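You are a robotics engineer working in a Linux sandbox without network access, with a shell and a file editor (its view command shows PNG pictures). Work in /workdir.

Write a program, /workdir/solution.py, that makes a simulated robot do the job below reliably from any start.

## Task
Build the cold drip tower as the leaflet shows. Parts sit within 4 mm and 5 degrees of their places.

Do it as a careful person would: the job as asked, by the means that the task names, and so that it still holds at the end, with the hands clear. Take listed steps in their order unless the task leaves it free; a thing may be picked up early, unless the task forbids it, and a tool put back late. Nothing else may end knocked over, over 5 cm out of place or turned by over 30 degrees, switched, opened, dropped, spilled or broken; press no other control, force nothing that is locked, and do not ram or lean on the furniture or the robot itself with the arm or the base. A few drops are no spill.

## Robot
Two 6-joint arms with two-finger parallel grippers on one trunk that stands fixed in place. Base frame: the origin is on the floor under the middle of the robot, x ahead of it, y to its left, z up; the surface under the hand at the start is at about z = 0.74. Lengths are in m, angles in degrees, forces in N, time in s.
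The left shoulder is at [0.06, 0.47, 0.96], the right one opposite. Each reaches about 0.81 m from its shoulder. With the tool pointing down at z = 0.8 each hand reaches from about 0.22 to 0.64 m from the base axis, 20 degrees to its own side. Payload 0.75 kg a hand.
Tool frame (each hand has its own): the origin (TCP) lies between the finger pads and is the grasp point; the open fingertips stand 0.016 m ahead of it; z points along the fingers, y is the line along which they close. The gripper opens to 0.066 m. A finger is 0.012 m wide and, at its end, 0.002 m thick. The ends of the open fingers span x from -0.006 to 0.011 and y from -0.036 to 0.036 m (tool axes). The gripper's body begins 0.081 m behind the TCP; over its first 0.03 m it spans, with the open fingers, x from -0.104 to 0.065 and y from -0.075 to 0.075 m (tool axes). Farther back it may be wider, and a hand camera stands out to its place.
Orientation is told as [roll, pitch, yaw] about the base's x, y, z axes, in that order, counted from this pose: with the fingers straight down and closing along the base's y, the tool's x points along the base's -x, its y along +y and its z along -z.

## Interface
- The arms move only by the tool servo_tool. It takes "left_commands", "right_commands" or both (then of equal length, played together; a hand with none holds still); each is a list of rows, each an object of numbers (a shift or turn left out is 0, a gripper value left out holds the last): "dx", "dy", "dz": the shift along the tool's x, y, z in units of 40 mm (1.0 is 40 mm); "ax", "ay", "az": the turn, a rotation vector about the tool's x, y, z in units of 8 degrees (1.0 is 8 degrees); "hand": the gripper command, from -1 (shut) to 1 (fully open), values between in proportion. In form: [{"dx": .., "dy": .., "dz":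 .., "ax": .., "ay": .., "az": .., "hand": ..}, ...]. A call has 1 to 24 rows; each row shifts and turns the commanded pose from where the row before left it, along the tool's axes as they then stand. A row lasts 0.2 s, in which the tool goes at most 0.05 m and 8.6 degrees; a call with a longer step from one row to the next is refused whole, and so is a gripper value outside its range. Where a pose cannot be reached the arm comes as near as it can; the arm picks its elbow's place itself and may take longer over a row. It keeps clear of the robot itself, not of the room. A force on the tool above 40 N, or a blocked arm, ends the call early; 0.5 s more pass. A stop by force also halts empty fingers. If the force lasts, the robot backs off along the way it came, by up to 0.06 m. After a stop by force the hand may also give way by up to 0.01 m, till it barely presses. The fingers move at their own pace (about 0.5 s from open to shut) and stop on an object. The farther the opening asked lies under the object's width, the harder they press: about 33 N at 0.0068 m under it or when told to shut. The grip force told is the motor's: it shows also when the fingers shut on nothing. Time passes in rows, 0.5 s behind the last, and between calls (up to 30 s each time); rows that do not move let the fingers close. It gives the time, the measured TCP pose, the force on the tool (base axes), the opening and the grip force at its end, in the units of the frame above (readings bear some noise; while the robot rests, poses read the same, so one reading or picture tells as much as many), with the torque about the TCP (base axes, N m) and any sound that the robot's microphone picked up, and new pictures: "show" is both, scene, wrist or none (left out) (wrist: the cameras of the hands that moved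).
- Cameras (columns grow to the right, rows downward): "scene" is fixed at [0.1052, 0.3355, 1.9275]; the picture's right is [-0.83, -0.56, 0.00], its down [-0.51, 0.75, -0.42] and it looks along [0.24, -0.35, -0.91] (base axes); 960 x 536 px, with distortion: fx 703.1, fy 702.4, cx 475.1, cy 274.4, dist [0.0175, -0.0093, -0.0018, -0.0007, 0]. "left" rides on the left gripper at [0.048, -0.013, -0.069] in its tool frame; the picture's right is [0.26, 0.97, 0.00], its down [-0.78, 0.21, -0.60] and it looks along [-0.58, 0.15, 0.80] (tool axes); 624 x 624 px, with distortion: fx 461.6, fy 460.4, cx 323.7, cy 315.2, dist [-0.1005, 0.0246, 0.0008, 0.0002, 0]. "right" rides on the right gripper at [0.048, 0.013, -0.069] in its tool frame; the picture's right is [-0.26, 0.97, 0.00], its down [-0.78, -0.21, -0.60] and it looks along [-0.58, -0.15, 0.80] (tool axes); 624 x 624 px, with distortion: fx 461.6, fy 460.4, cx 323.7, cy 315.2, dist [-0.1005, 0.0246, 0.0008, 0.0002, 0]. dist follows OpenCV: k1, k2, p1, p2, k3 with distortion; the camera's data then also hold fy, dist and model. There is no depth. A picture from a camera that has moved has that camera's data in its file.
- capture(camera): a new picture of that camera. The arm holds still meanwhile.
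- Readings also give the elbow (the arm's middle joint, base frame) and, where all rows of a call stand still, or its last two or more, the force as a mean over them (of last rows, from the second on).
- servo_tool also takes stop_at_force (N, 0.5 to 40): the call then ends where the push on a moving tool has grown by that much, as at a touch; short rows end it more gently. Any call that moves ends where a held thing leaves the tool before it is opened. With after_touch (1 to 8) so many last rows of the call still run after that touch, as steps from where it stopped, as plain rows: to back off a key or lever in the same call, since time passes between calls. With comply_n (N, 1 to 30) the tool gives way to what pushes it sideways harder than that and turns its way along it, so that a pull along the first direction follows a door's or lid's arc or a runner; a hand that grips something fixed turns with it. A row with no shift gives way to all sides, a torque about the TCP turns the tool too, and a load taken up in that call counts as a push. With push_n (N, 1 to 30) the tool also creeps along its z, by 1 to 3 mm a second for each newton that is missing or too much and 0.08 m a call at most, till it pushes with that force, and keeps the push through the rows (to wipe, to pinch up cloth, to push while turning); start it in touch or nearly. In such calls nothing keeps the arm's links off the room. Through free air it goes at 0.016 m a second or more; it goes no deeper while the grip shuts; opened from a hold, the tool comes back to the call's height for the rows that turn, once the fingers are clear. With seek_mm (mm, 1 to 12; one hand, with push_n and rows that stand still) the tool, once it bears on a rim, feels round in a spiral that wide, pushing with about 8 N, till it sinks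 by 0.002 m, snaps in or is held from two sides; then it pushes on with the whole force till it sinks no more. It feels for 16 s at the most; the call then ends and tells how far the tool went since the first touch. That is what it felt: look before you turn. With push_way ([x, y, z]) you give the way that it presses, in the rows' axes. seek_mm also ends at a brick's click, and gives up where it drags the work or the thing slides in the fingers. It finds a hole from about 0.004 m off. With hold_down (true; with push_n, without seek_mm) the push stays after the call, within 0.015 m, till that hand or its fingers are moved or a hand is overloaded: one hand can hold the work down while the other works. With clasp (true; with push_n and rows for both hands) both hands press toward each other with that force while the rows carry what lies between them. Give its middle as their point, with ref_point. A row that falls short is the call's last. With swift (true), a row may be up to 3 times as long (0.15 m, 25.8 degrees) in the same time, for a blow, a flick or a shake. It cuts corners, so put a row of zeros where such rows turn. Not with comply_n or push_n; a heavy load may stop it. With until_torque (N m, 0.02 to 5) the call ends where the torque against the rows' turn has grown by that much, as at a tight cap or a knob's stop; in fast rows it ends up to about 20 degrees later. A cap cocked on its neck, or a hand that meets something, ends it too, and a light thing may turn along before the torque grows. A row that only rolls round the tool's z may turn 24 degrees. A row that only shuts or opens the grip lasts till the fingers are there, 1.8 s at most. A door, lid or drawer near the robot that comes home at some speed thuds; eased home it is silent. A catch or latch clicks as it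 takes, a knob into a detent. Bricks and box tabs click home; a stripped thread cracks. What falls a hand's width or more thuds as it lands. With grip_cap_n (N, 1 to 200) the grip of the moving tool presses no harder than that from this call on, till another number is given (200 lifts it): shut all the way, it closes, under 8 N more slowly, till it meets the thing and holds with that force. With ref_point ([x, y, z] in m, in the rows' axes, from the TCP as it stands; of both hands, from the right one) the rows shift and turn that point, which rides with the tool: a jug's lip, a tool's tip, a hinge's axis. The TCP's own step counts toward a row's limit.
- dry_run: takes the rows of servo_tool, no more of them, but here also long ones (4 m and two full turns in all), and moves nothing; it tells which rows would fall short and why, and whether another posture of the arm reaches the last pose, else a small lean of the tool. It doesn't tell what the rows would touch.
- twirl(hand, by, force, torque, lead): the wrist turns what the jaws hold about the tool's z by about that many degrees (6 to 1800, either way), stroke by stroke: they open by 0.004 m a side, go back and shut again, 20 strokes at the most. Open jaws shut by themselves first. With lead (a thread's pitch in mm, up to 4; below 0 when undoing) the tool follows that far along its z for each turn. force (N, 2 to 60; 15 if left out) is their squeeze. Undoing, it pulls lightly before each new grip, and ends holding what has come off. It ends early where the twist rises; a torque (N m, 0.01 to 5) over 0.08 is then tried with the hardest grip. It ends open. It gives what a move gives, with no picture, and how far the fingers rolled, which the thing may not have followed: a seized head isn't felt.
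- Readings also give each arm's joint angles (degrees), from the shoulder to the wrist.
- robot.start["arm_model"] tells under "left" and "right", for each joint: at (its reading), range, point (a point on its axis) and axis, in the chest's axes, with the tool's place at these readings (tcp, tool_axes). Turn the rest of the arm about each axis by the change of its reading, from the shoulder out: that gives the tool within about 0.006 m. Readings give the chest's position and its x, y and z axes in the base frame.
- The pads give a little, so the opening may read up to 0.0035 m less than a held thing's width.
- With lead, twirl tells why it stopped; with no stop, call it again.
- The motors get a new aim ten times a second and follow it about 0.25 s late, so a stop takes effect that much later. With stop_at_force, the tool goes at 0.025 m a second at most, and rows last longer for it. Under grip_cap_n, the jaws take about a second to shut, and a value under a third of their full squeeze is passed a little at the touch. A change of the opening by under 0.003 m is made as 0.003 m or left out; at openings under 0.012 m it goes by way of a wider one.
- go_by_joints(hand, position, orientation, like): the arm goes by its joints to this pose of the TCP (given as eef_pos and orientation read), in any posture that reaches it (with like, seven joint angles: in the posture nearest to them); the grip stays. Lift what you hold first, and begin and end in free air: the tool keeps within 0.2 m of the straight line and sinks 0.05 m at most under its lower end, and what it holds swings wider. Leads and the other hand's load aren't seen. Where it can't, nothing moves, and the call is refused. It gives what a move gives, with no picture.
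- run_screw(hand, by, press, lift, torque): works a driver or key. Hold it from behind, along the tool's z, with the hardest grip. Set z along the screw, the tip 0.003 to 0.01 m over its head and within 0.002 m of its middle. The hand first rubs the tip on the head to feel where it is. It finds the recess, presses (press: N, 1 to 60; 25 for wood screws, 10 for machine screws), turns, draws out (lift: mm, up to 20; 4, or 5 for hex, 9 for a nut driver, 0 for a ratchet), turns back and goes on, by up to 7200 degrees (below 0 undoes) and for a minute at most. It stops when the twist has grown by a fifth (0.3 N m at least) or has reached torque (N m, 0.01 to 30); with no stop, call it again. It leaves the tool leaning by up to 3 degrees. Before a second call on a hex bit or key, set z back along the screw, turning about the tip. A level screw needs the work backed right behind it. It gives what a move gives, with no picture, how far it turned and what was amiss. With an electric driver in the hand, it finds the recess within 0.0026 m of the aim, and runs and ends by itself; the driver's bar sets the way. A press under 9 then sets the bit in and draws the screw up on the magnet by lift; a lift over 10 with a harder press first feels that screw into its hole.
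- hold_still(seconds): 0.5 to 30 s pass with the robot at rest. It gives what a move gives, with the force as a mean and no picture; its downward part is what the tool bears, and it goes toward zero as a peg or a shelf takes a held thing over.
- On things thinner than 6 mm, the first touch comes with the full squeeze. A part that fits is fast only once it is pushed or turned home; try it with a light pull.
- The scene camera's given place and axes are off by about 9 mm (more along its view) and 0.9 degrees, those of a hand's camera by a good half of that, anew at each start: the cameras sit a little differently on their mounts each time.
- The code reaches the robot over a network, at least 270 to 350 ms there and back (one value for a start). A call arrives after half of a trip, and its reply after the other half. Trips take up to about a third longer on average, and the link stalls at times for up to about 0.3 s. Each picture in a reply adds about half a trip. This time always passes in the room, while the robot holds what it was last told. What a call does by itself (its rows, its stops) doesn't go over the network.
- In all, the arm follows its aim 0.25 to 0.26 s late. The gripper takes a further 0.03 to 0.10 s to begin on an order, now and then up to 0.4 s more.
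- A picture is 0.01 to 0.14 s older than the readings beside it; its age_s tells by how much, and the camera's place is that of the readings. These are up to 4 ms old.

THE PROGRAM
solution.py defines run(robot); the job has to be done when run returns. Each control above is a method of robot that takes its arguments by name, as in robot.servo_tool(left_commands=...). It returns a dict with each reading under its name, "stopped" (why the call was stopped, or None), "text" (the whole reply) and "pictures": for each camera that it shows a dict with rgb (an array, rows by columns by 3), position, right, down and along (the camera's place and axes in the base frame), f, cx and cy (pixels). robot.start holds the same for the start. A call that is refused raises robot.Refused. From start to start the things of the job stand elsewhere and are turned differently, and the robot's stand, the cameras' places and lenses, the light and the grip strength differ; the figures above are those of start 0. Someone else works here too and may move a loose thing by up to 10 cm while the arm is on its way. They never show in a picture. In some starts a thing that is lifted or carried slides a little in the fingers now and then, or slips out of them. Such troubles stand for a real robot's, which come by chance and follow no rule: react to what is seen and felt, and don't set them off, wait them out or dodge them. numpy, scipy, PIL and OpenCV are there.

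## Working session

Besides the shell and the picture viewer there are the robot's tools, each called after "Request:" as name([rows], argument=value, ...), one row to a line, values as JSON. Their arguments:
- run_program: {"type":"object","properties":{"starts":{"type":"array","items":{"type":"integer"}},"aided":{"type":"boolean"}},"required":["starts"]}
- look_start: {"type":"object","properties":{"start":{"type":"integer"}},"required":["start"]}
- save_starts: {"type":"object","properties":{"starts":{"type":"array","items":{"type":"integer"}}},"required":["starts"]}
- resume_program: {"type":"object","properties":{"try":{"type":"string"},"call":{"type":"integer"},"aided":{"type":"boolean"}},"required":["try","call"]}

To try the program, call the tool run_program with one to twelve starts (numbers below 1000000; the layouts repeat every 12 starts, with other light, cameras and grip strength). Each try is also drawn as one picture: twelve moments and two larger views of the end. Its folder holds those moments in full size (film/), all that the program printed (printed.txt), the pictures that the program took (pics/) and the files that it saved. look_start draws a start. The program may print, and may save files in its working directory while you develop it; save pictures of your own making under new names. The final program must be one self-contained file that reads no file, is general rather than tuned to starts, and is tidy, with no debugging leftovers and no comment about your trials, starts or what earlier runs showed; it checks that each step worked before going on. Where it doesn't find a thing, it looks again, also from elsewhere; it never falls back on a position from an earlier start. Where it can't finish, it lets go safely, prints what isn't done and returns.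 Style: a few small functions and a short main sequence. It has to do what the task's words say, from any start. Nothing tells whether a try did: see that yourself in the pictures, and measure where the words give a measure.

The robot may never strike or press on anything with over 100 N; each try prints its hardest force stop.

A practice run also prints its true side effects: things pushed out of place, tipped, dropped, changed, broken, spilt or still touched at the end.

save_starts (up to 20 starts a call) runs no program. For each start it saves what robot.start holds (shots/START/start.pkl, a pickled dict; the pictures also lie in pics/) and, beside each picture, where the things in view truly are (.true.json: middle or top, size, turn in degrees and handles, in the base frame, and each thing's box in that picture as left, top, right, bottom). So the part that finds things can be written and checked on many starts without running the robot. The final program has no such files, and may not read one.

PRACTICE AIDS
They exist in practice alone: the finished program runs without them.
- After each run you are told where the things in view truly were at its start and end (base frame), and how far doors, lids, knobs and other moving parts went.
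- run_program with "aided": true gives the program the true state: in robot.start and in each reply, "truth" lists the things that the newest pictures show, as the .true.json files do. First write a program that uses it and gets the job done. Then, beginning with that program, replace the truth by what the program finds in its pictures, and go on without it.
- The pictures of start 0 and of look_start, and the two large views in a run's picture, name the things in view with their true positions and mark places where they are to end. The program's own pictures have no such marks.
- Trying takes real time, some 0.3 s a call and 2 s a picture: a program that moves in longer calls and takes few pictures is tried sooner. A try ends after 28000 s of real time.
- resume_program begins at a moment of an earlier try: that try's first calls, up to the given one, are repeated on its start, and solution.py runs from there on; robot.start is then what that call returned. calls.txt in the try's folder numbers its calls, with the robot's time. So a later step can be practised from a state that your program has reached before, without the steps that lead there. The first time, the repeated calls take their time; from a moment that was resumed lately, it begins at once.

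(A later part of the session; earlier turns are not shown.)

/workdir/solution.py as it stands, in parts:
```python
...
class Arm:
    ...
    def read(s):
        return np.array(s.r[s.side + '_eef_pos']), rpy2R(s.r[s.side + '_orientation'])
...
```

```bash
cd /workdir; mkdir -p src; cat > src/10_kin.py <<'EOF'
"""Builds the cold drip tower.

Each hand first calibrates its joints and its camera on the tower's base. Every part is then found by
fitting its outline to the hand's pictures, measured again in the fingers, set down and checked.
Lengths are in mm, angles in degrees, poses are 4 x 4 matrices in the base frame.
"""
import itertools

import cv2
import numpy as np
from scipy.optimize import least_squares
from scipy.spatial.transform import Rotation

TABLE = 740.0
X, Y, Z = 0, 1, 2
SIDES = ("right", "left")
SHOULDER = {"right": np.array([60.0, -470, 960]), "left": np.array([60.0, 470, 960])}
OPEN = 66.0


class Trouble(Exception):
    """A step that did not work."""


# ---------------------------------------------------------------- poses and kinematics

def shift(x=0.0, y=0.0, z=0.0):
    T = np.eye(4)
    T[:3, 3] = x, y, z
    return T


def spin(axis, angle):
    T, (i, j) = np.eye(4), ((1, 2), (2, 0), (0, 1))[axis]
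    T[i, i] = T[j, j] = np.cos(np.radians(angle))
    T[j, i] = np.sin(np.radians(angle))
    T[i, j] = -T[j, i]
    return T


def twist(v):
    """The pose made of a shift and a rotation vector."""
    T = shift(*v[:3])
    T[:3, :3] = cv2.Rodrigues(np.radians(np.array(v[3:], float)))[0]
    return T


def untwist(T):
    return np.r_[T[:3, 3], Rotation.from_matrix(T[:3, :3]).as_rotvec(degrees=True)]


def inv(T):
    return np.linalg.inv(T)


def norm(v):
    return np.linalg.norm(v, axis=-1)


def carried(T, points):
    return np.asarray(points) @ T[:3, :3].T + T[:3, 3]


def bearing(v):
    return np.degrees(np.arctan2(v[1], v[0]))


def lean(T):
    return np.degrees(np.arccos(np.clip(T[2, 2], -1, 1)))


def tool_pose(point, heading, tilt, roll=0.0):
    """The tool at a point, tilted from straight down toward a heading."""
    return shift(*point) @ spin(Z, heading) @ spin(Y, 180 - tilt) @ spin(Z, roll)


def links(side, q):
    """Frames of the shoulder, elbow, wrist and tool."""
    shoulder = shift(*SHOULDER[side]) @ spin(Z, q[0]) @ spin(Y, q[1])
    elbow = shoulder @ shift(59.55, 0, 300) @ spin(Y, q[2])
    wrist = elbow @ shift(z=300) @ spin(Z, q[3]) @ spin(Y, q[4])
    return shoulder, elbow, wrist, wrist @ spin(Z, q[5]) @ shift(z=200)


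def forward(side, q):
    return links(side, q)[3]


def inverse(side, T):
    """Joint angles for a tool pose, with the wrist bent downward."""
    wrist = T[:3, 3] - 200 * T[:3, 2] - SHOULDER[side]
    out, far = np.hypot(*wrist[:2]), norm(wrist)
    upper = np.arctan2(out, wrist[2]) - np.arccos(min(1.0, (305.85**2 + far**2 - 300**2) / (611.7 * far)))
    fore = np.degrees(np.arctan2(out - 305.85 * np.sin(upper), wrist[2] - 305.85 * np.cos(upper)))
    waist, shoulder = bearing(wrist), np.degrees(upper) - 11.227
    R = (spin(Y, -fore) @ spin(Z, -waist) @ T)[:3, :3]
    return np.array([waist, shoulder, fore - shoulder, bearing(R[:, 2]), lean(R), bearing([-R[2, 0], R[2, 1]])])


def slack(q):
    """Degrees to the nearest joint limit or singular posture."""
    return min((q - [-100, -60, 22, -165, 10, -165]).min(), ([100, 66, 168, 165, 120, 165] - q).min())


def gravity(side, q):
    """Torque of the arm's weight on each joint, in N m."""
    shoulder, elbow, wrist, tool = links(side, q)
    masses = [(0.8, carried(shoulder, [42, 0, 210])), (0.6, carried(elbow, [0, 0, 150])),
              (0.9, carried(tool, [-12, 0, -110]))]
    joints = [(shoulder, Y, 0), (elbow, Y, 1), (elbow, Z, 2), (wrist, Y, 2)]
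    torque = [sum(-0.0098 * kg * np.cross(T[:3, axis], at - T[:3, 3])[2] for kg, at in masses[first:])
              for T, axis, first in joints]
    return np.r_[0, torque, 0]


EOF
cat > src/20_shapes.py <<'EOF'
# ---------------------------------------------------------------- the parts' shapes

WOOD, WALNUT, BRASS, BLACK, WHITE, GLASS = (np.log(np.array(rgb) + 12.0) for rgb in (
    (190, 160, 100), (85, 52, 36), (140, 98, 20), (28, 27, 22), (170, 160, 140), (140, 135, 95)))
CORNERS = [64.0 * np.array([np.cos(a), np.sin(a), 0]) for a in np.radians([0, 120, 240])]


class Shape:
    """The edges that a part shows and the tubes that it fills; the origin is the middle of its underside."""

    def __init__(self, tubes, turns=False):
        self.tubes = np.array(tubes, float)  # x, y, inner radius, outer radius, bottom, top, opaque
        self.turns = turns
        self.rims, self.cones = [], []

    def rim(self, points, outward, before, after, colours, sharp):
        """A level edge between two faces, whose slopes are given as (outward, up) parts of their normals."""
        faces = [outward * n[0] + [0, 0, n[1]] for n in (before, after)]
        rest = np.tile(np.r_[colours[0], colours[1], sharp], (len(points), 1))
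        self.rims.append(np.hstack([points, np.cross([0, 0, 1], outward), *faces, rest]))
        return self

    def lathe(self, profile, at=(0, 0, 0)):
        """A turned body. Profile rows: radius, height, colour from there on, and 1 for a sharp edge, 0 for an
        edge seen only in outline, None for one not to be trusted."""
        steps = np.diff([row[:2] for row in profile], axis=0)
        normals = steps[:, ::-1] * [1, -1] / norm(steps)[:, None]
        for i, (r, z, colour, sharp) in enumerate(profile[:-1]):
            if abs(steps[i][1]) > 3 and normals[i][0] > 0.3:
                self.cones.append((np.array(at, float), (r, z), profile[i + 1][:2], normals[i], colour))
            if i and sharp is not None:
                outward = fan(0, 360, int(np.clip(1.7 * r, 12, 110)))
                self.rim(outward * r + [0, 0, z] + at, outward, normals[i - 1], normals[i],
                         (profile[i - 1][2], colour), sharp)
        return self

    def edges(self, eye):
        """Rows of point, tangent and contrast (left against right) of the edges that face the eye."""
        rims = np.vstack(self.rims)
        sight = eye - rims[:, :3]
        facing = [(sight * rims[:, k:k + 3]).sum(1) / norm(sight) for k in (6, 9)]
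        right, left = (np.where(f[:, None] > 0, rims[:, k:k + 3], WOOD) for f, k in zip(facing, (12, 15)))
        shown = (facing[0] * facing[1] < 0) | ((np.minimum(*facing) > 0.1) & (rims[:, 18] > 0))
        found = [np.hstack([rims[:, :6], left - right])[shown]]
        for at, low, high, normal, colour in self.cones:
            e = eye - at
            cosine = (low[0] - normal[1] / normal[0] * (e[2] - low[1])) / np.hypot(*e[:2])
            count = max(2, int((high[1] - low[1]) / 3))
            for sign in (-1, 1) if abs(cosine) < 0.97 else ():
                outward = spin(Z, bearing(e) + sign * np.degrees(np.arccos(cosine)))[:3, 0]
                a, b = (at + outward * r + [0, 0, z] for r, z in (low, high))
                points = a + np.outer((np.arange(count) + 0.7) / (count + 0.4), b - a)
                found.append(np.c_[points, np.tile(np.r_[sign * (b - a) / norm(b - a), colour - WOOD], (count, 1))])
        return np.vstack(found)


def fan(start, end, count):
    angles = np.radians(start + (end - start) * (np.arange(count) + 0.5) / count)
    return np.c_[np.cos(angles), np.sin(angles), 0 * angles]


def base_shape():
    shape = Shape([(0, 0, 0, 83, 0, 18, 1), (0, 0, 39, 43, 20, 25, 1)] +
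                  [(*c[:2], 0, 5, 20, 33, 1) for c in CORNERS], turns=True)
    shape.lathe([(83, 0, BRASS, None), (83, 6, WALNUT, 1), (83, 18, WALNUT, 0), (81, 20, WALNUT, 0),
                 (43, 20, BRASS, None), (43, 27, BRASS, 1), (41.5, 27, BRASS, None), (39, 24.5, WALNUT, 1),
                 (39, 20, WALNUT, None)])
    for corner in CORNERS:
        shape.lathe([(5, 20, BRASS, None), (5, 30, BRASS, 0), (2.3, 36, BRASS, 0), (0, 36, BRASS, None)], corner)
    return shape


def shelf_shape():
    shape = Shape([(0, 0, 23, 40, 0, 12, 1)] + [(*c[:2] * 0.69, 0, 14, 0, 12, 1) for c in CORNERS] +
                  [(*c[:2], 5.6, 14, 0, 12, 1) for c in CORNERS], turns=True)
    hub, hole, half, eye = 40, 23, 14, 5.6
    start = np.degrees(np.arcsin(half / hub))
    along = np.outer(np.linspace(hub + 1, 63, 8), [1, 0, 0])
    for angle in (0, 120, 240):
        R, corner = spin(Z, angle)[:3, :3].T, CORNERS[0]
        arcs = [(0, hub, fan(start + 2, 118 - start, 15)), (corner, half, fan(-90, 90, 14)),
                (0, -hole, fan(0, 120, 14)), (corner, -eye, fan(0, 360, 14))]
        runs = [(at + r * out, out) for at, r, out in arcs]
        runs += [(along + half * out, out) for out in (np.tile([0, s, 0], (8, 1)) for s in (-1, 1))]
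        for points, outward in runs:
            shape.rim(points @ R + [0, 0, 12], outward @ R, (1, 0), (0, 1), (WALNUT - 0.5, WALNUT), 1)
            shape.rim(points @ R, outward @ R, (0, -1), (1, 0), (WALNUT, WALNUT - 0.5), 0)
    return shape


SHAPES = {
    "base": base_shape(),
    "shelf": shelf_shape(),
    "pillar": Shape([(0, 0, 0, 11, 0, 100, 1), (0, 0, 0, 5, 100, 123, 1)]).lathe(
        [(0, 0, BRASS, None), (11, 0, BRASS, 0), (11, 12, WALNUT, 1), (11, 100, WALNUT, 0), (5, 100, BRASS, None),
         (5, 120, BRASS, 0), (2.3, 126, BRASS, 0), (0, 126, BRASS, None)]),
    "carafe": Shape([(0, 0, 0, 38, 0, 62, 0), (0, 0, 25, 26, 70, 84, 1)]).lathe(
        [(0, 0, GLASS, None), (38, 0, GLASS, 0), (38, 52, GLASS, 0), (26, 70, BLACK, 1), (26, 84, BLACK, 0),
         (0, 84, BLACK, None)]),
    "chamber": Shape([(0, 0, 0, 29, 8, 12, 1), (0, 0, 0, 29, 12, 70, 0), (0, 0, 28, 29, 69, 76, 1)]).lathe(
        [(0, 8, BLACK, None), (29, 8, BLACK, 0), (29, 12, GLASS, 1), (29, 69, BLACK, 1), (29, 76, BLACK, 0),
         (0, 76, BLACK, None)]),
    "filter": Shape([(0, 0, 0, 24, 0, 5, 1), (0, 0, 0, 2.5, 5, 54, 1), (0, 0, 0, 6.5, 54, 68, 1)]).lathe(
        [(0, 0, WHITE, None), (24, 0, WHITE, 0), (24, 5, WHITE, 0), (2.5, 5, WHITE, None), (2.5, 54, WHITE, None),
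         (6.5, 54, WHITE, 0), (6.5, 68, WHITE, 0), (0, 68, WHITE, None)]),
    "flask": Shape([(0, 0, 0, 29, 8, 12, 1), (0, 0, 0, 44, 22, 68, 0), (0, 0, 25, 26, 78, 90, 1)]).lathe(
        [(0, 8, BRASS, None), (29, 8, BRASS, 0), (29, 12, GLASS, 0), (44, 38, GLASS, 0), (44, 56, GLASS, 0),
         (26, 78, BRASS, 1), (26, 90, BRASS, 0), (0, 90, BRASS, None)]),
    "lid": Shape([(0, 0, 0, 29, 8, 16, 1), (0, 0, 0, 8, 16, 30, 1)]).lathe(
        [(0, 8, WALNUT, None), (29, 8, WALNUT, 0), (29, 16, WALNUT, 0), (8, 16, BRASS, None), (8, 31, BRASS, 0),
         (0, 31, BRASS, None)]),
}


class Part:
    def __init__(self, name, pose):
        self.name, self.shape, self.pose = name, SHAPES[name], pose

    def at(self, pose):
        return Part(self.name, pose)

    def hides(self, points, eye, margin):
        """Which points the part hides from the eye; margin grows it."""
        points, eye = carried(inv(self.pose), points)[:, None], carried(inv(self.pose), eye)
        x, y, inner, outer, bottom, top, _ = self.shape.tubes[self.shape.tubes[:, 6] > 0].T
        ray = eye - points
        ends = (np.array([bottom - margin, top + margin])[:, None] - points[..., 2]) / (ray[..., 2] + 1e-9)
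        first, last = np.maximum(ends.min(0), 0), np.minimum(ends.max(0), 1)
        start, flat = points[..., :2] - np.c_[x, y], ray[..., :2]
        nearest = np.clip(-(start * flat).sum(-1) / ((flat * flat).sum(-1) + 1e-9), first, last)
        least, *most = (norm(start + t[..., None] * flat) for t in (nearest, first, last))
        return ((first < last) & (least < outer + margin) & (np.maximum(*most) > inner - margin)).any(1)

    def distance(self, points):
        points = carried(inv(self.pose), points)[:, None]
        x, y, _, outer, bottom, top, _ = self.shape.tubes.T
        side = norm(points[..., :2] - np.c_[x, y]) - outer
        over = np.maximum(bottom - points[..., 2], points[..., 2] - top)
        return np.hypot(np.maximum(side, 0), np.maximum(over, 0)).min(1)


EOF
cat > src/30_vision.py <<'EOF'
# ---------------------------------------------------------------- pictures

def finger(opening, sign, back):
    """The four corners of a finger's section, so far behind its tip (tool axes)."""
    inner, outer = opening / 2 + 0.099 * back, opening / 2 + 1.9 + 0.44 * back
    return np.array([(x, sign * y, 16 - back) for x, y in (
        (-1.6 - 0.356 * back, inner), (8.5 + 0.284 * back, inner),
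        (8.3 + 0.2 * back, outer), (-1.6 - 0.356 * back, outer))])


class View:
    """A picture of a hand's camera, with the arm's readings at that time."""

    def __init__(self, arm, picture):
        self.arm, self.reading, self.opening = arm, arm.reading, arm.opening
        self.focal, self.centre = np.array([picture["f"], picture["fy"]]), np.array([picture["cx"], picture["cy"]])
        self.lens = picture["dist"]
        self.image = cv2.GaussianBlur(picture["rgb"].astype(np.float32), (0, 0), 0.8)
        self.maps = None
        self.locate()

    def locate(self):
        """Takes the camera's pose from the arm's calibration, and masks the fingers."""
        self.hand = forward(self.arm.side, self.arm.true_joints(self.reading))
        self.camera = self.hand @ self.arm.mount
        self.free = np.zeros(self.image.shape[:2], np.uint8)
        self.free[5:-5, 5:-5] = 1
        for sign in (-1, 1):
            corners = np.vstack([finger(self.opening, sign, back) for back in (0, 20, 40, 55, 68)])
            hull = cv2.convexHull(self.project(carried(self.hand, corners)).astype(np.int32))
            cv2.fillConvexPoly(self.free, hull, 0)
            cv2.polylines(self.free, [hull], True, 0, 14)

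    def project(self, points):
        local = (points - self.camera[:3, 3]) @ self.camera[:3, :3]
        x, y = (local[..., i] / np.maximum(local[..., 2], 1.0) for i in (0, 1))
        k1, k2, p1, p2, k3 = self.lens
        r2 = np.minimum(x * x + y * y, 1.5)
        gain = 1 + r2 * (k1 + r2 * (k2 + r2 * k3))
        return np.stack([x * gain + 2 * p1 * x * y + p2 * (r2 + 2 * x * x),
                         y * gain + 2 * p2 * x * y + p1 * (r2 + 2 * y * y)], -1) * self.focal + self.centre

    def index(self, pixels):
        rows, columns = self.free.shape
        return (np.clip(pixels[..., 1] + 0.5, 0, rows - 1).astype(int) * columns +
                np.clip(pixels[..., 0] + 0.5, 0, columns - 1).astype(int))

    def shows(self, points):
        return self.free.ravel()[self.index(self.project(points))] > 0

    def normals(self, edges):
        """Pixels of edge rows, and the picture's directions to their left."""
        pixels = self.project(edges[:, :3])
        along = self.project(edges[:, :3] + 0.1 * edges[:, 3:6]) - pixels
        return pixels, along[:, ::-1] * [1, -1] / (norm(along)[:, None] + 1e-9)

    def visible(self, parts, others=()):
        """The edge rows of these parts that nothing hides."""
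        eye, found = self.camera[:3, 3], []
        for part in parts:
            edges = part.shape.edges(carried(inv(part.pose), eye))
            edges[:, :3], edges[:, 3:6] = carried(part.pose, edges[:, :3]), edges[:, 3:6] @ part.pose[:3, :3].T
            for other in (*parts, *others):
                edges = edges[~other.hides(edges[:, :3], eye, 1.5 if other in others else -0.6)]
            found.append(edges)
        return np.vstack(found)

    def seek(self, edges, reach):
        """For each edge row: its normal, how far off the picture's edge lies along that, and a weight."""
        pixels, normal = self.normals(edges)
        steps = np.arange(-reach - 1.5, reach + 1.6, 0.5)
        line = pixels[:, None] + steps[:, None] * normal[:, None]
        profile = sum(cv2.remap(self.image, (line + side * normal[:, None, ::-1] * [1, -1]).astype(np.float32),
                                None, cv2.INTER_LINEAR, borderMode=cv2.BORDER_REPLICATE) for side in (-1.5, 0, 1.5)) / 3
        slope = profile[:, 2:] - profile[:, :-2]
        strength, steps = norm(slope), steps[2:-2]
        relative = (slope / (profile[:, 1:-1] + 12))[:, 1:-1]
        agree = (relative * edges[:, None, 6:]).sum(-1) / (norm(relative) * norm(edges[:, None, 6:]) + 1e-9)
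        agree = np.where(norm(edges[:, None, 6:]) > 0.05, np.clip(0.7 + 0.6 * agree, 0.3, 1), 0.9)
        before, here, after = strength[:, :-2], strength[:, 1:-1], strength[:, 2:]
        merit = ((here >= before) & (here > after)) * agree * np.sqrt(here) * np.exp(-0.8 * (steps / reach)**2)
        best = np.arange(len(edges)), merit.argmax(1)
        offset = steps[best[1]] + 0.25 * (before - after)[best] / np.minimum((before - 2 * here + after)[best], -1e-6)
        return normal, offset, (merit[best] > 0) * agree[best] * np.clip((here[best] - 1.5) / 6, 0, 1)

    def response(self, edges, motions):
        """How well the edges match for each displacement of their pixels, and the share of them in view."""
        if self.maps is None:
            self.maps = self.edge_maps()
        pixels, normal = self.normals(edges)
        turn = np.round(np.arctan2(normal[:, 1], normal[:, 0]) * 8 / np.pi).astype(int)
        blue = edges[:, 8]
        layer = np.where(abs(blue) > 0.25, (turn + 8 * (blue < 0)) % 16, 16 + turn % 8)
        where = self.index(pixels + motions)
        free = self.free.ravel()[where]
        return (self.maps[layer, where] * free).mean(-1) / 255, free.mean(-1)

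    def edge_maps(self):
        """Edge strength in 16 directions of rising blue, then in 8 directions of any change of colour."""
        image = np.log(cv2.GaussianBlur(self.image, (0, 0), 0.8) + 12)
        dx, dy = (cv2.Sobel(image, -1, *order) / 8 for order in ((1, 0), (0, 1)))
        maps = np.zeros((24, image.shape[0] * image.shape[1]), np.uint8)
        for k, (c, s, _) in enumerate(fan(-11.25, 168.75, 8).astype(np.float32)):
            across, along = c * dx + s * dy, abs(c * dy - s * dx)
            layers = {k: across[..., 2] - along[..., 2], k + 8: -across[..., 2] - along[..., 2],
                      k + 16: (abs(across) - along).max(-1)}
            for layer, value in layers.items():
                value = cv2.dilate(np.clip(value * 5000 - 30, 0, 255).astype(np.uint8), np.ones((3, 3)))
                maps[layer] = cv2.GaussianBlur(value, (0, 0), 1).ravel()
        return maps


def pixel_rates(view, points, frame):
    """How the points' pixels move per mm and degree of a twist in this frame."""
    local, pixels = carried(inv(frame), points), view.project(points)
    return np.stack([view.project(carried(frame @ twist(0.01 * unit), local)) - pixels for unit in np.eye(6)]) * 100


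def fit(views, parts, spread, others=(), reaches=(6, 4, 3, 2, 2), start=np.zeros(6)):
    """Moves the parts as one until their edges lie on the pictures'. spread is the doubt in the first one's pose,
    along and about its axes. Gives its new pose, the share of edges that match, and the count of edges in view."""
    frame, state, prior = parts[0].pose, np.array(start, float), 1 / np.array(spread, float)**2
    for reach in reaches:
        pose = frame @ twist(state)
        moved = [part.at(pose @ inv(frame) @ part.pose) for part in parts]
        rates, offsets, weights = [np.zeros((0, 6))], [[]], [[]]
        for view in views:
            edges = view.visible(moved, others)
            edges = edges[view.shows(edges[:, :3])]
            if len(edges):
                normal, offset, weight = view.seek(edges, reach)
                rates.append((pixel_rates(view, edges[:, :3], pose) * normal).sum(-1).T)
                offsets.append(offset)
                weights.append(weight)
        rates, offsets, weights = np.vstack(rates), np.concatenate(offsets), np.concatenate(weights)
        step = np.zeros(6)
        for _ in range(6):
            trust = weights / (1 + ((offsets - rates @ step) / (0.25 * reach))**2)
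            step = np.linalg.solve(rates.T * trust @ rates + np.diag(prior), rates.T @ (trust * offsets) - prior * state)
        state = untwist(twist(state) @ twist(step))
    match = (weights * (abs(offsets - rates @ step) < 1)).sum() / max(len(weights), 1)
    return frame @ twist(state), match, len(weights)


def grid(*spans):
    """All twists within (half range, step) along each of the six axes; None leaves an axis out."""
    axes = [np.arange(-(span[0] // span[1]), span[0] // span[1] + 1) * span[1] if span else [0] for span in spans]
    return np.array(list(itertools.product(*axes)), float)


def scan(views, parts, twists, others=(), most=110):
    """A rough score of the parts' outline for each of these small twists."""
    total, seen = np.zeros(len(twists)), np.zeros(len(twists))
    for view in views:
        edges = view.visible(parts, others)
        edges = edges[::len(edges) // most + 1]
        if len(edges):
            score, share = view.response(edges, np.tensordot(twists, pixel_rates(view, edges[:, :3], parts[0].pose), 1))
            total, seen = total + score, seen + share
    return total / (seen + 0.25)


EOF
cat > src/40_arm.py <<'EOF'
# ---------------------------------------------------------------- the arms

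DOWN = np.diag([-1.0, 1, -1])
SAG = np.array([0, 0.165, 0.155, 0.9, 0.45, 0])  # degrees that a joint gives per N m
FRICTION = np.array([0.27, 0.2, 0.43, 0.13, 0.13, 0.3])  # degrees that it trails its command
FRICTION_GROWTH = np.array([0, 0.078, 0, 0, 0, 0])


class Arm:
    """Moves one arm in true joint angles, making up for its zero errors, sag and friction."""

    def __init__(self, robot, side):
        self.robot, self.side = robot, side
        self.zero, self.flex, self.bias = np.zeros(6), np.zeros(6), np.zeros(6)
        self.note(robot.start)
        picture = robot.start["pictures"][side]
        camera = shift(*np.array(picture["position"]) * 1000)
        camera[:3, :3] = np.array([picture["right"], picture["down"], picture["along"]]).T
        self.mount = self.drawn_mount = twist(untwist(inv(forward(side, self.reading)) @ camera))
        self.command = None

    def note(self, reply):
        T = shift(*np.array(reply[self.side + "_eef_pos"]) * 1000)
        T[:3, :3] = Rotation.from_euler("xyz", reply[self.side + "_orientation"], degrees=True).as_matrix() @ DOWN
        self.reading, self.opening = inverse(self.side, T), reply[self.side + "_opening"] * 1000
        self.stopped = reply["stopped"]
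        return reply

    def true_joints(self, reading):
        return reading + self.zero + self.flex * gravity(self.side, reading)

    @property
    def joints(self):
        return self.true_joints(self.reading)

    @property
    def pose(self):
        return forward(self.side, self.joints)

    def order(self, q, way):
        """The command that brings the joints to q when they move in these directions."""
        load = gravity(self.side, q)
        return q - self.zero - (self.flex + SAG) * load - self.bias + way * (FRICTION + FRICTION_GROWTH * abs(load))

    def jump(self, q):
        """Goes by the joints through free air; this also makes the commanded pose known."""
        command = self.order(q, 0)
        T, sign = forward(self.side, command), 1 if self.side == "right" else -1
        self.note(self.robot.go_by_joints(
            hand=self.side, position=(T[:3, 3] / 1000).tolist(),
            orientation=Rotation.from_matrix(T[:3, :3] @ DOWN).as_euler("xyz", degrees=True).tolist(),
            like=(np.insert(command, 2, 0) * [sign, 1, 1, 1, sign, 1, sign]).tolist()))
        self.command = command

    def send(self, rows):
        self.note(self.robot.servo_tool(**{self.side + "_commands": rows}))

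    def follow(self, path):
        """Runs through these joint angles, one row each."""
        if self.command is None:
            self.jump(self.joints)
        rows, last = [], self.joints
        for q in path:
            way = np.clip((q - last) / 0.06, -1, 1)
            last, command = q, self.order(q, way)
            step = untwist(inv(forward(self.side, self.command)) @ forward(self.side, command))
            count = int(max(norm(step[:3]) / 45, norm(step[3:]) / 8)) + 1
            poses = [forward(self.side, c) for c in np.linspace(self.command, command, count + 1)]
            rows += [dict(zip(("dx", "dy", "dz", "ax", "ay", "az"), (untwist(inv(a) @ b) / np.repeat([40, 8], 3)).tolist()))
                     for a, b in zip(poses, poses[1:])]
            self.command = command
        for first in range(0, len(rows), 24):
            self.send(rows[first:first + 24])
            if self.stopped:
                self.command = None
                raise Trouble(f"the {self.side} arm stopped: {self.stopped}")
        return way

    def line(self, goal, step=8.0):
        """Moves the tool straight to a pose."""
        start = self.pose
        change = untwist(inv(start) @ goal)
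        count = int(max(norm(change[:3]) / step, norm(change[3:]) / 3)) + 1
        path = [inverse(self.side, start @ twist(change * t)) for t in np.linspace(0, 1, count + 1)[1:]]
        return self.follow(path)

    def sweep(self, goal, step=25.0):
        """Moves the joints evenly to these angles."""
        start = self.joints
        far = norm(forward(self.side, goal)[:3, 3] - self.pose[:3, 3])
        count = int(max(far / step, abs(goal - start).max() / 5)) + 2
        ease = np.linspace(0, 1, count + 1)[1:]
        way = self.follow([start + (goal - start) * t for t in ease])
        self.learn(goal, way * (abs(goal - start) > 2), 0.4)

    def learn(self, goal, moved, gain):
        self.bias += gain * abs(moved) * np.clip(self.joints - goal, -0.8, 0.8)

    def settle(self, goal, point=(0, 0, 0), within=0.7, tries=8):
        """Corrects until a point that rides with the tool lies where the goal pose puts it."""
        for _ in range(tries):
            error = carried(goal, point) - carried(self.pose, point)
            if norm(error * [1, 1, 0.6]) < within:
                break
            q = inverse(self.side, goal)
            self.learn(q, self.follow([q]), 0.35)
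        return norm(carried(goal, point) - carried(self.pose, point))

    def grip(self, opening):
        self.send([{"hand": opening / 33 - 1}])

    def look(self):
        reply = self.note(self.robot.capture(camera=self.side))
        return View(self, reply["pictures"][self.side])


EOF
cat > dev/build.py <<'EOF'
import sys,glob
"""build.py [tail files...]: src/*.py (+ tails) -> solution.py"""
t=''.join(open(f).read() for f in sorted(glob.glob('/workdir/src/*.py')))
open('/workdir/dev/core.py','w').write(t)
for f in sys.argv[1:]: t+='\n\n'+open(f).read()
open('/workdir/solution.py','w').write(t.rstrip()+'\n')
EOF
cat > dev/spy.py <<'EOF'
import pickle, time
class Spy:
    """dev only: logs calls and views"""
    def __init__(s, robot):
        s.robot, s.start, s.Refused, s.calls, s.truth, s.last = robot, robot.start, robot.Refused, [], {}, robot.start
        s.truth_list = robot.start.get('truth', [])
    def __getattr__(s, name):
        def call(**kw):
            r = getattr(s.robot, name)(**kw)
            s.calls.append((name, kw, {k: v for k, v in r.items() if k not in ('pictures', 'text')}))
            if r.get('stopped') or 'short' in r['text'] or 'sound' in r['text']:
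                print('   [%d] %s:' % (len(s.calls), name), r.get('stopped'), [l for l in r['text'].split('\n') if not l.startswith(('left_', 'right_', 'chest', 'left joints', 'right joints'))][:6])
            s.last = r
            return r
        return call
VIEWS = []
_look = Arm.look
def _spy_look(self):
    v = _look(self)
    r = self.robot.last; p = dict(r['pictures'][self.side])
    p['rgb'] = cv2.imencode('.png', p['rgb'])[1]
    VIEWS.append(dict(side=self.side, pic=p, reading=v.reading, opening=v.opening, truth=r.get('truth'), call=len(self.robot.calls), time=r['time'],
                      cal=(self.zero.copy(), self.flex.copy(), self.mount.copy(), self.drawn_mount.copy())))
    v.number = len(VIEWS) - 1
    return v
Arm.look = _spy_look
EOF
cat > dev/t_collect.py <<'EOF'
def aim(arm, target, dh, tilt, roll, dist, px=0):
    T = tool_pose((0, 0, 0), bearing(target - SHOULDER[arm.side]) + dh, tilt, roll)
    c = T @ arm.mount
    return shift(*(target - c[:3, 3] - dist * (c @ spin(X, px))[:3, 2])) @ T
def run(robot):
    robot = Spy(robot); rng = np.random.default_rng(3)
    arms = {s: Arm(robot, s) for s in SIDES}
    T = {}
    def upd():
        seen = {}
        for t in robot.last.get('truth', []):
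            if 'centre' in t: seen.setdefault(t['name'], []).append(np.array(t['centre']) * 1000)
        for k, v in seen.items():
            if len(v) >= len(T.get(k, [])): T[k] = v
    upd()
    def shot(arm, P, tag, low=False):
        q = inverse(arm.side, P)
        if slack(q) < 0 or P[2, 3] < (775 if low else 900) or P[0, 3] < 230 or carried(P, [0, 0, -120])[0] < 200: return False
        if low:
            H = shift(z=max(0, 930 - P[2, 3])) @ P
            if min(slack(inverse(arm.side, shift(z=(930 - P[2, 3]) * t) @ P)) for t in np.linspace(0, 1, 8)) < 0: return False
            arm.sweep(inverse(arm.side, H)); arm.line(P, 15)
        else: arm.sweep(q)
        e0 = untwist(inv(P) @ arm.pose)
        n = len(robot.calls)
        e = arm.settle(P) if rng.random() < .4 else -1
        print(tag, 'err', e0.round(1), 'settled %.2f in %d' % (e, len(robot.calls) - n), 'bias', arm.bias.round(2))
        arm.look(); VIEWS[-1]['tag'] = tag; upd()
        if low: arm.line(H, 20)
        return True
    for side, arm in arms.items():
        sg = 1 if side == 'right' else -1
        arm.jump(inverse(side, tool_pose((330, -400 * sg, 1060), 10 * sg, 0)))
    for side, arm in arms.items():
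        sg = 1 if side == 'right' else -1
        n = 0
        while n < 9:
            high = n >= 6
            n += shot(arm, aim(arm, T['tower base'][0], rng.uniform(-40, 40), rng.uniform(30, 50) if high else rng.uniform(-15, 25), rng.uniform(-35, 35), rng.uniform(230, 330), 18 if high else 0), 'base')
        names = ['glass carafe', 'water flask', 'flask lid', 'white filter', 'grounds chamber'] if side == 'right' else ['walnut shelf', 'walnut pillar']
        for name in names:
            if name not in T: continue
            for tilt in (-15, 10, 30, 48):
                for k in range(60):
                    tgt = T[name][rng.integers(len(T[name]))]
                    P = aim(arm, tgt, rng.uniform(-60, 60), tilt, 0, rng.uniform(150, 175) + 25 * (name[0:3] == 'wal'), 10)
                    pts = carried(P, [[0, 35, 16], [0, -35, 16], [0, 0, 0], [0, 60, -50], [0, -60, -50], [60, 0, -75], [25, 70, -85], [25, -70, -85], [-100, 0, -110]])
                    if all(norm(pts[:, :2] - o[:2]).min() > (105 if k_ == 'tower base' else 62) or pts[:, 2].min() > 2 * o[2] - 740 + 15 for k_ in T if k_ not in ('peg board', 'tower leaflet') for o in T[k_]) and (pts[:, 0] < 600 + (pts[:, 2] - 740) * .5).all() and shot(arm, P, name, True): break
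        arm.sweep(inverse(side, tool_pose((330, -470 * sg, 1060), 0, 0)))
    pickle.dump((VIEWS, robot.calls), open('log.pkl', 'wb'))
EOF
python3 dev/build.py dev/spy.py dev/t_collect.py; python3 -c "
import sys; sys.path.insert(0,'dev')
from core import *
q=np.array([20,10,80,30,50,-40.]); print(inverse('right',forward('right',q)), gravity('right',q))
"
```

```text
[ 20.          10.00050608  79.99883073  29.99972176  50.00057434
 -39.99956713] [ 0.          6.33840052  4.10035427 -0.33690302  0.49567333  0.        ]
```

Request:
run_program(starts=[9,7,4], aided=true)

```text
start 9: the program crashed; ended at 12 s after 8 calls; force stops 0; side effects: none; picture: runs/007_start9/film.png
truly, at the start (base frame, m): tower base middle [0.5, -0.008, 0.758], turned -94.0 degrees; walnut pillar middle [0.574, 0.306, 0.815], turned 91.0 degrees; walnut pillar middle [0.575, 0.25, 0.815], turned 91.0 degrees; walnut pillar middle [0.577, 0.194, 0.815], turned 91.0 degrees; walnut pillar middle [0.63, 0.307, 0.815], turned 91.0 degrees; walnut pillar middle [0.631, 0.251, 0.815], turned 91.0 degrees; walnut pillar middle [0.633, 0.195, 0.815], turned 91.0 degrees; walnut shelf middle [0.368, 0.176, 0.746], turned -99.0 degrees; walnut shelf middle [0.422, 0.369, 0.746], turned 31.0 degrees; glass carafe middle [0.323, -0.142, 0.782], turned -11.0 degrees; grounds chamber middle [0.312, -0.039, 0.778], turned 5.0 degrees; white filter middle [0.654, -0.279, 0.774], turned 33.0 degrees; water flask middle [0.461, -0.186, 0.785], turned 46.0 degrees; flask lid middle [0.419, -0.345, 0.755], turned 16.0 degrees
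truly, at the end (base frame, m): tower base middle [0.5, -0.008, 0.758], turned -94.0 degrees; walnut pillar middle [0.574, 0.306, 0.815], turned 91.0 degrees; walnut pillar middle [0.575, 0.25, 0.815], turned 91.0 degrees; walnut pillar middle [0.577, 0.194, 0.815], turned 91.0 degrees; walnut pillar middle [0.63, 0.307, 0.815], turned 91.0 degrees; walnut pillar middle [0.631, 0.251, 0.815], turned 91.0 degrees; walnut pillar middle [0.633, 0.195, 0.815], turned 91.0 degrees; walnut shelf middle [0.368, 0.176, 0.746], turned -99.0 degrees; walnut shelf middle [0.422, 0.369, 0.746], turned 31.0 degrees; glass carafe middle [0.323, -0.142, 0.782], turned -11.0 degrees; grounds chamber middle [0.312, -0.039, 0.778], turned 5.0 degrees; white filter middle [0.654, -0.279, 0.774], turned 33.0 degrees; water flask middle [0.461, -0.186, 0.785], turned 46.0 degrees; flask lid middle [0.419, -0.345, 0.755], turned 16.0 degrees; peg board middle [0.603, 0.251, 0.751], turned -89.0 degrees
base err [ 1.2  0.8 -0.3  0.1  0.1 -0.2] settled 0.73 in 4 bias [ 0.04  0.05 -0.09 -0.01  0.1  -0.12]
Traceback (most recent call last):
  File "solution.py", line 603, in run
    n += shot(arm, aim(arm, T['tower base'][0], rng.uniform(-40, 40), rng.uniform(30, 50) if high else rng.uniform(-15, 25), rng.uniform(-35, 35), rng.uniform(230, 330), 18 if high else 0), 'base')
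         ~~~~^^^^^^^^^^^^^^^^^^^^^^^^^^^^^^^^^^^^^^^^^^^^^^^^^^^^^^^^^^^^^^^^^^^^^^^^^^^^^^^^^^^^^^^^^^^^^^^^^^^^^^^^^^^^^^^^^^^^^^^^^^^^^^^^^^^^^^^^^^^^^^^^^^^^^^^^^^^^^^^^^^^^^^^^^^^^^^^^^^^^^^^^
  File "solution.py", line 592, in shot
    arm.look(); VIEWS[-1]['tag'] = tag; upd()
    ~~~~~~~~^^
  File "solution.py", line 555, in _spy_look
    v = _look(self)
  File "solution.py", line 531, in look
    reply = self.note(self.robot.capture(camera=self.side))
  File "solution.py", line 441, in note
    T = shift(*np.array(reply[self.side + "_eef_pos"]) * 1000)
                        ~~~~~^^^^^^^^^^^^^^^^^^^^^^^^
KeyError: 'right_eef_pos'

start 7: the program crashed; ended at 16 s after 12 calls; force stops 0; side effects: none; picture: runs/007_start7/film.png
truly, at the start (base frame, m): tower base middle [0.464, 0.02, 0.758], turned -108.0 degrees; walnut pillar middle [0.493, 0.337, 0.815], turned 105.0 degrees; walnut pillar middle [0.507, 0.283, 0.815], turned 105.0 degrees; walnut pillar middle [0.521, 0.229, 0.815], turned 105.0 degrees; walnut pillar middle [0.547, 0.351, 0.815], turned 105.0 degrees; walnut pillar middle [0.561, 0.297, 0.815], turned 105.0 degrees; walnut pillar middle [0.575, 0.243, 0.815], turned 105.0 degrees; walnut shelf middle [0.356, 0.215, 0.746], turned -90.0 degrees; walnut shelf middle [0.325, 0.366, 0.746], turned 178.0 degrees; glass carafe middle [0.303, -0.017, 0.782], turned -2.0 degrees; grounds chamber middle [0.284, -0.156, 0.778], turned 71.0 degrees; white filter middle [0.41, -0.169, 0.774], turned -30.0 degrees; water flask middle [0.481, -0.29, 0.785], turned -5.0 degrees; flask lid middle [0.611, -0.258, 0.755], turned -116.0 degrees; peg board middle [0.534, 0.29, 0.751], turned -75.0 degrees
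truly, at the end (base frame, m): tower base middle [0.464, 0.02, 0.758], turned -108.0 degrees; walnut pillar middle [0.493, 0.337, 0.815], turned 105.0 degrees; walnut pillar middle [0.507, 0.283, 0.815], turned 105.0 degrees; walnut pillar middle [0.521, 0.229, 0.815], turned 105.0 degrees; walnut pillar middle [0.547, 0.351, 0.815], turned 105.0 degrees; walnut pillar middle [0.561, 0.297, 0.815], turned 105.0 degrees; walnut pillar middle [0.575, 0.243, 0.815], turned 105.0 degrees; walnut shelf middle [0.356, 0.215, 0.746], turned -90.0 degrees; walnut shelf middle [0.325, 0.366, 0.746], turned 178.0 degrees; glass carafe middle [0.303, -0.017, 0.782], turned -2.0 degrees; grounds chamber middle [0.284, -0.156, 0.778], turned 71.0 degrees; white filter middle [0.41, -0.169, 0.774], turned -30.0 degrees; water flask middle [0.481, -0.29, 0.785], turned -5.0 degrees; flask lid middle [0.611, -0.258, 0.755], turned -116.0 degrees; peg board middle [0.534, 0.29, 0.751], turned -75.0 degrees; tower leaflet middle [0.718, 0.06, 0.873], turned -90.0 degrees
base err [ 2.2  3.  -2.2 -0.1 -0.2 -0.2] settled 0.82 in 8 bias [ 0.13 -0.04 -0.27 -0.16  0.12  0.12]
Traceback (most recent call last):
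  File "solution.py", line 603, in run
    n += shot(arm, aim(arm, T['tower base'][0], rng.uniform(-40, 40), rng.uniform(30, 50) if high else rng.uniform(-15, 25), rng.uniform(-35, 35), rng.uniform(230, 330), 18 if high else 0), 'base')
         ~~~~^^^^^^^^^^^^^^^^^^^^^^^^^^^^^^^^^^^^^^^^^^^^^^^^^^^^^^^^^^^^^^^^^^^^^^^^^^^^^^^^^^^^^^^^^^^^^^^^^^^^^^^^^^^^^^^^^^^^^^^^^^^^^^^^^^^^^^^^^^^^^^^^^^^^^^^^^^^^^^^^^^^^^^^^^^^^^^^^^^^^^^^^
  File "solution.py", line 592, in shot
    arm.look(); VIEWS[-1]['tag'] = tag; upd()
    ~~~~~~~~^^
  File "solution.py", line 555, in _spy_look
    v = _look(self)
  File "solution.py", line 531, in look
    reply = self.note(self.robot.capture(camera=self.side))
  File "solution.py", line 441, in note
    T = shift(*np.array(reply[self.side + "_eef_pos"]) * 1000)
                        ~~~~~^^^^^^^^^^^^^^^^^^^^^^^^
KeyError: 'right_eef_pos'

start 4: the program crashed; ended at 15 s after 10 calls; force stops 0; side effects: none; picture: runs/007_start4/film.png
truly, at the start (base frame, m): tower base middle [0.524, -0.029, 0.758], turned -85.0 degrees; walnut pillar middle [0.564, 0.349, 0.815], turned 95.0 degrees; walnut pillar middle [0.569, 0.293, 0.815], turned 95.0 degrees; walnut pillar middle [0.573, 0.238, 0.815], turned 95.0 degrees; walnut pillar middle [0.62, 0.354, 0.815], turned 95.0 degrees; walnut pillar middle [0.625, 0.298, 0.815], turned 95.0 degrees; walnut pillar middle [0.629, 0.242, 0.815], turned 95.0 degrees; walnut shelf middle [0.362, 0.154, 0.746], turned -93.0 degrees; walnut shelf middle [0.427, 0.329, 0.746], turned 18.0 degrees; glass carafe middle [0.403, -0.183, 0.782], turned -94.0 degrees; grounds chamber middle [0.308, -0.2, 0.778], turned 169.0 degrees; white filter middle [0.529, -0.373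, 0.774], turned 70.0 degrees; water flask middle [0.533, -0.203, 0.785], turned -166.0 degrees; flask lid middle [0.646, -0.328, 0.755], turned -140.0 degrees
truly, at the end (base frame, m): tower base middle [0.524, -0.029, 0.758], turned -85.0 degrees; walnut pillar middle [0.564, 0.349, 0.815], turned 95.0 degrees; walnut pillar middle [0.569, 0.293, 0.815], turned 95.0 degrees; walnut pillar middle [0.573, 0.238, 0.815], turned 95.0 degrees; walnut pillar middle [0.62, 0.354, 0.815], turned 95.0 degrees; walnut pillar middle [0.625, 0.298, 0.815], turned 95.0 degrees; walnut pillar middle [0.629, 0.242, 0.815], turned 95.0 degrees; walnut shelf middle [0.362, 0.154, 0.746], turned -93.0 degrees; walnut shelf middle [0.427, 0.329, 0.746], turned 18.0 degrees; glass carafe middle [0.403, -0.183, 0.782], turned -94.0 degrees; grounds chamber middle [0.308, -0.2, 0.778], turned 169.0 degrees; white filter middle [0.529, -0.373, 0.774], turned 70.0 degrees; water flask middle [0.533, -0.203, 0.785], turned -166.0 degrees; flask lid middle [0.646, -0.328, 0.755], turned -140.0 degrees; tower leaflet middle [0.771, 0.002, 0.873], turned -91.0 degrees; peg board middle [0.597, 0.296, 0.751], turned -85.0 degrees
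base err [ 1.6  1.7  0.4  0.2  0.1 -0. ] settled 0.62 in 6 bias [ 0.21  0.09 -0.08 -0.12  0.05  0.2 ]
Traceback (most recent call last):
  File "solution.py", line 603, in run
    n += shot(arm, aim(arm, T['tower base'][0], rng.uniform(-40, 40), rng.uniform(30, 50) if high else rng.uniform(-15, 25), rng.uniform(-35, 35), rng.uniform(230, 330), 18 if high else 0), 'base')
         ~~~~^^^^^^^^^^^^^^^^^^^^^^^^^^^^^^^^^^^^^^^^^^^^^^^^^^^^^^^^^^^^^^^^^^^^^^^^^^^^^^^^^^^^^^^^^^^^^^^^^^^^^^^^^^^^^^^^^^^^^^^^^^^^^^^^^^^^^^^^^^^^^^^^^^^^^^^^^^^^^^^^^^^^^^^^^^^^^^^^^^^^^^^^
  File "solution.py", line 592, in shot
    arm.look(); VIEWS[-1]['tag'] = tag; upd()
    ~~~~~~~~^^
  File "solution.py", line 555, in _spy_look
    v = _look(self)
  File "solution.py", line 531, in look
    reply = self.note(self.robot.capture(camera=self.side))
  File "solution.py", line 441, in note
    T = shift(*np.array(reply[self.side + "_eef_pos"]) * 1000)
                        ~~~~~^^^^^^^^^^^^^^^^^^^^^^^^
KeyError: 'right_eef_pos'
```

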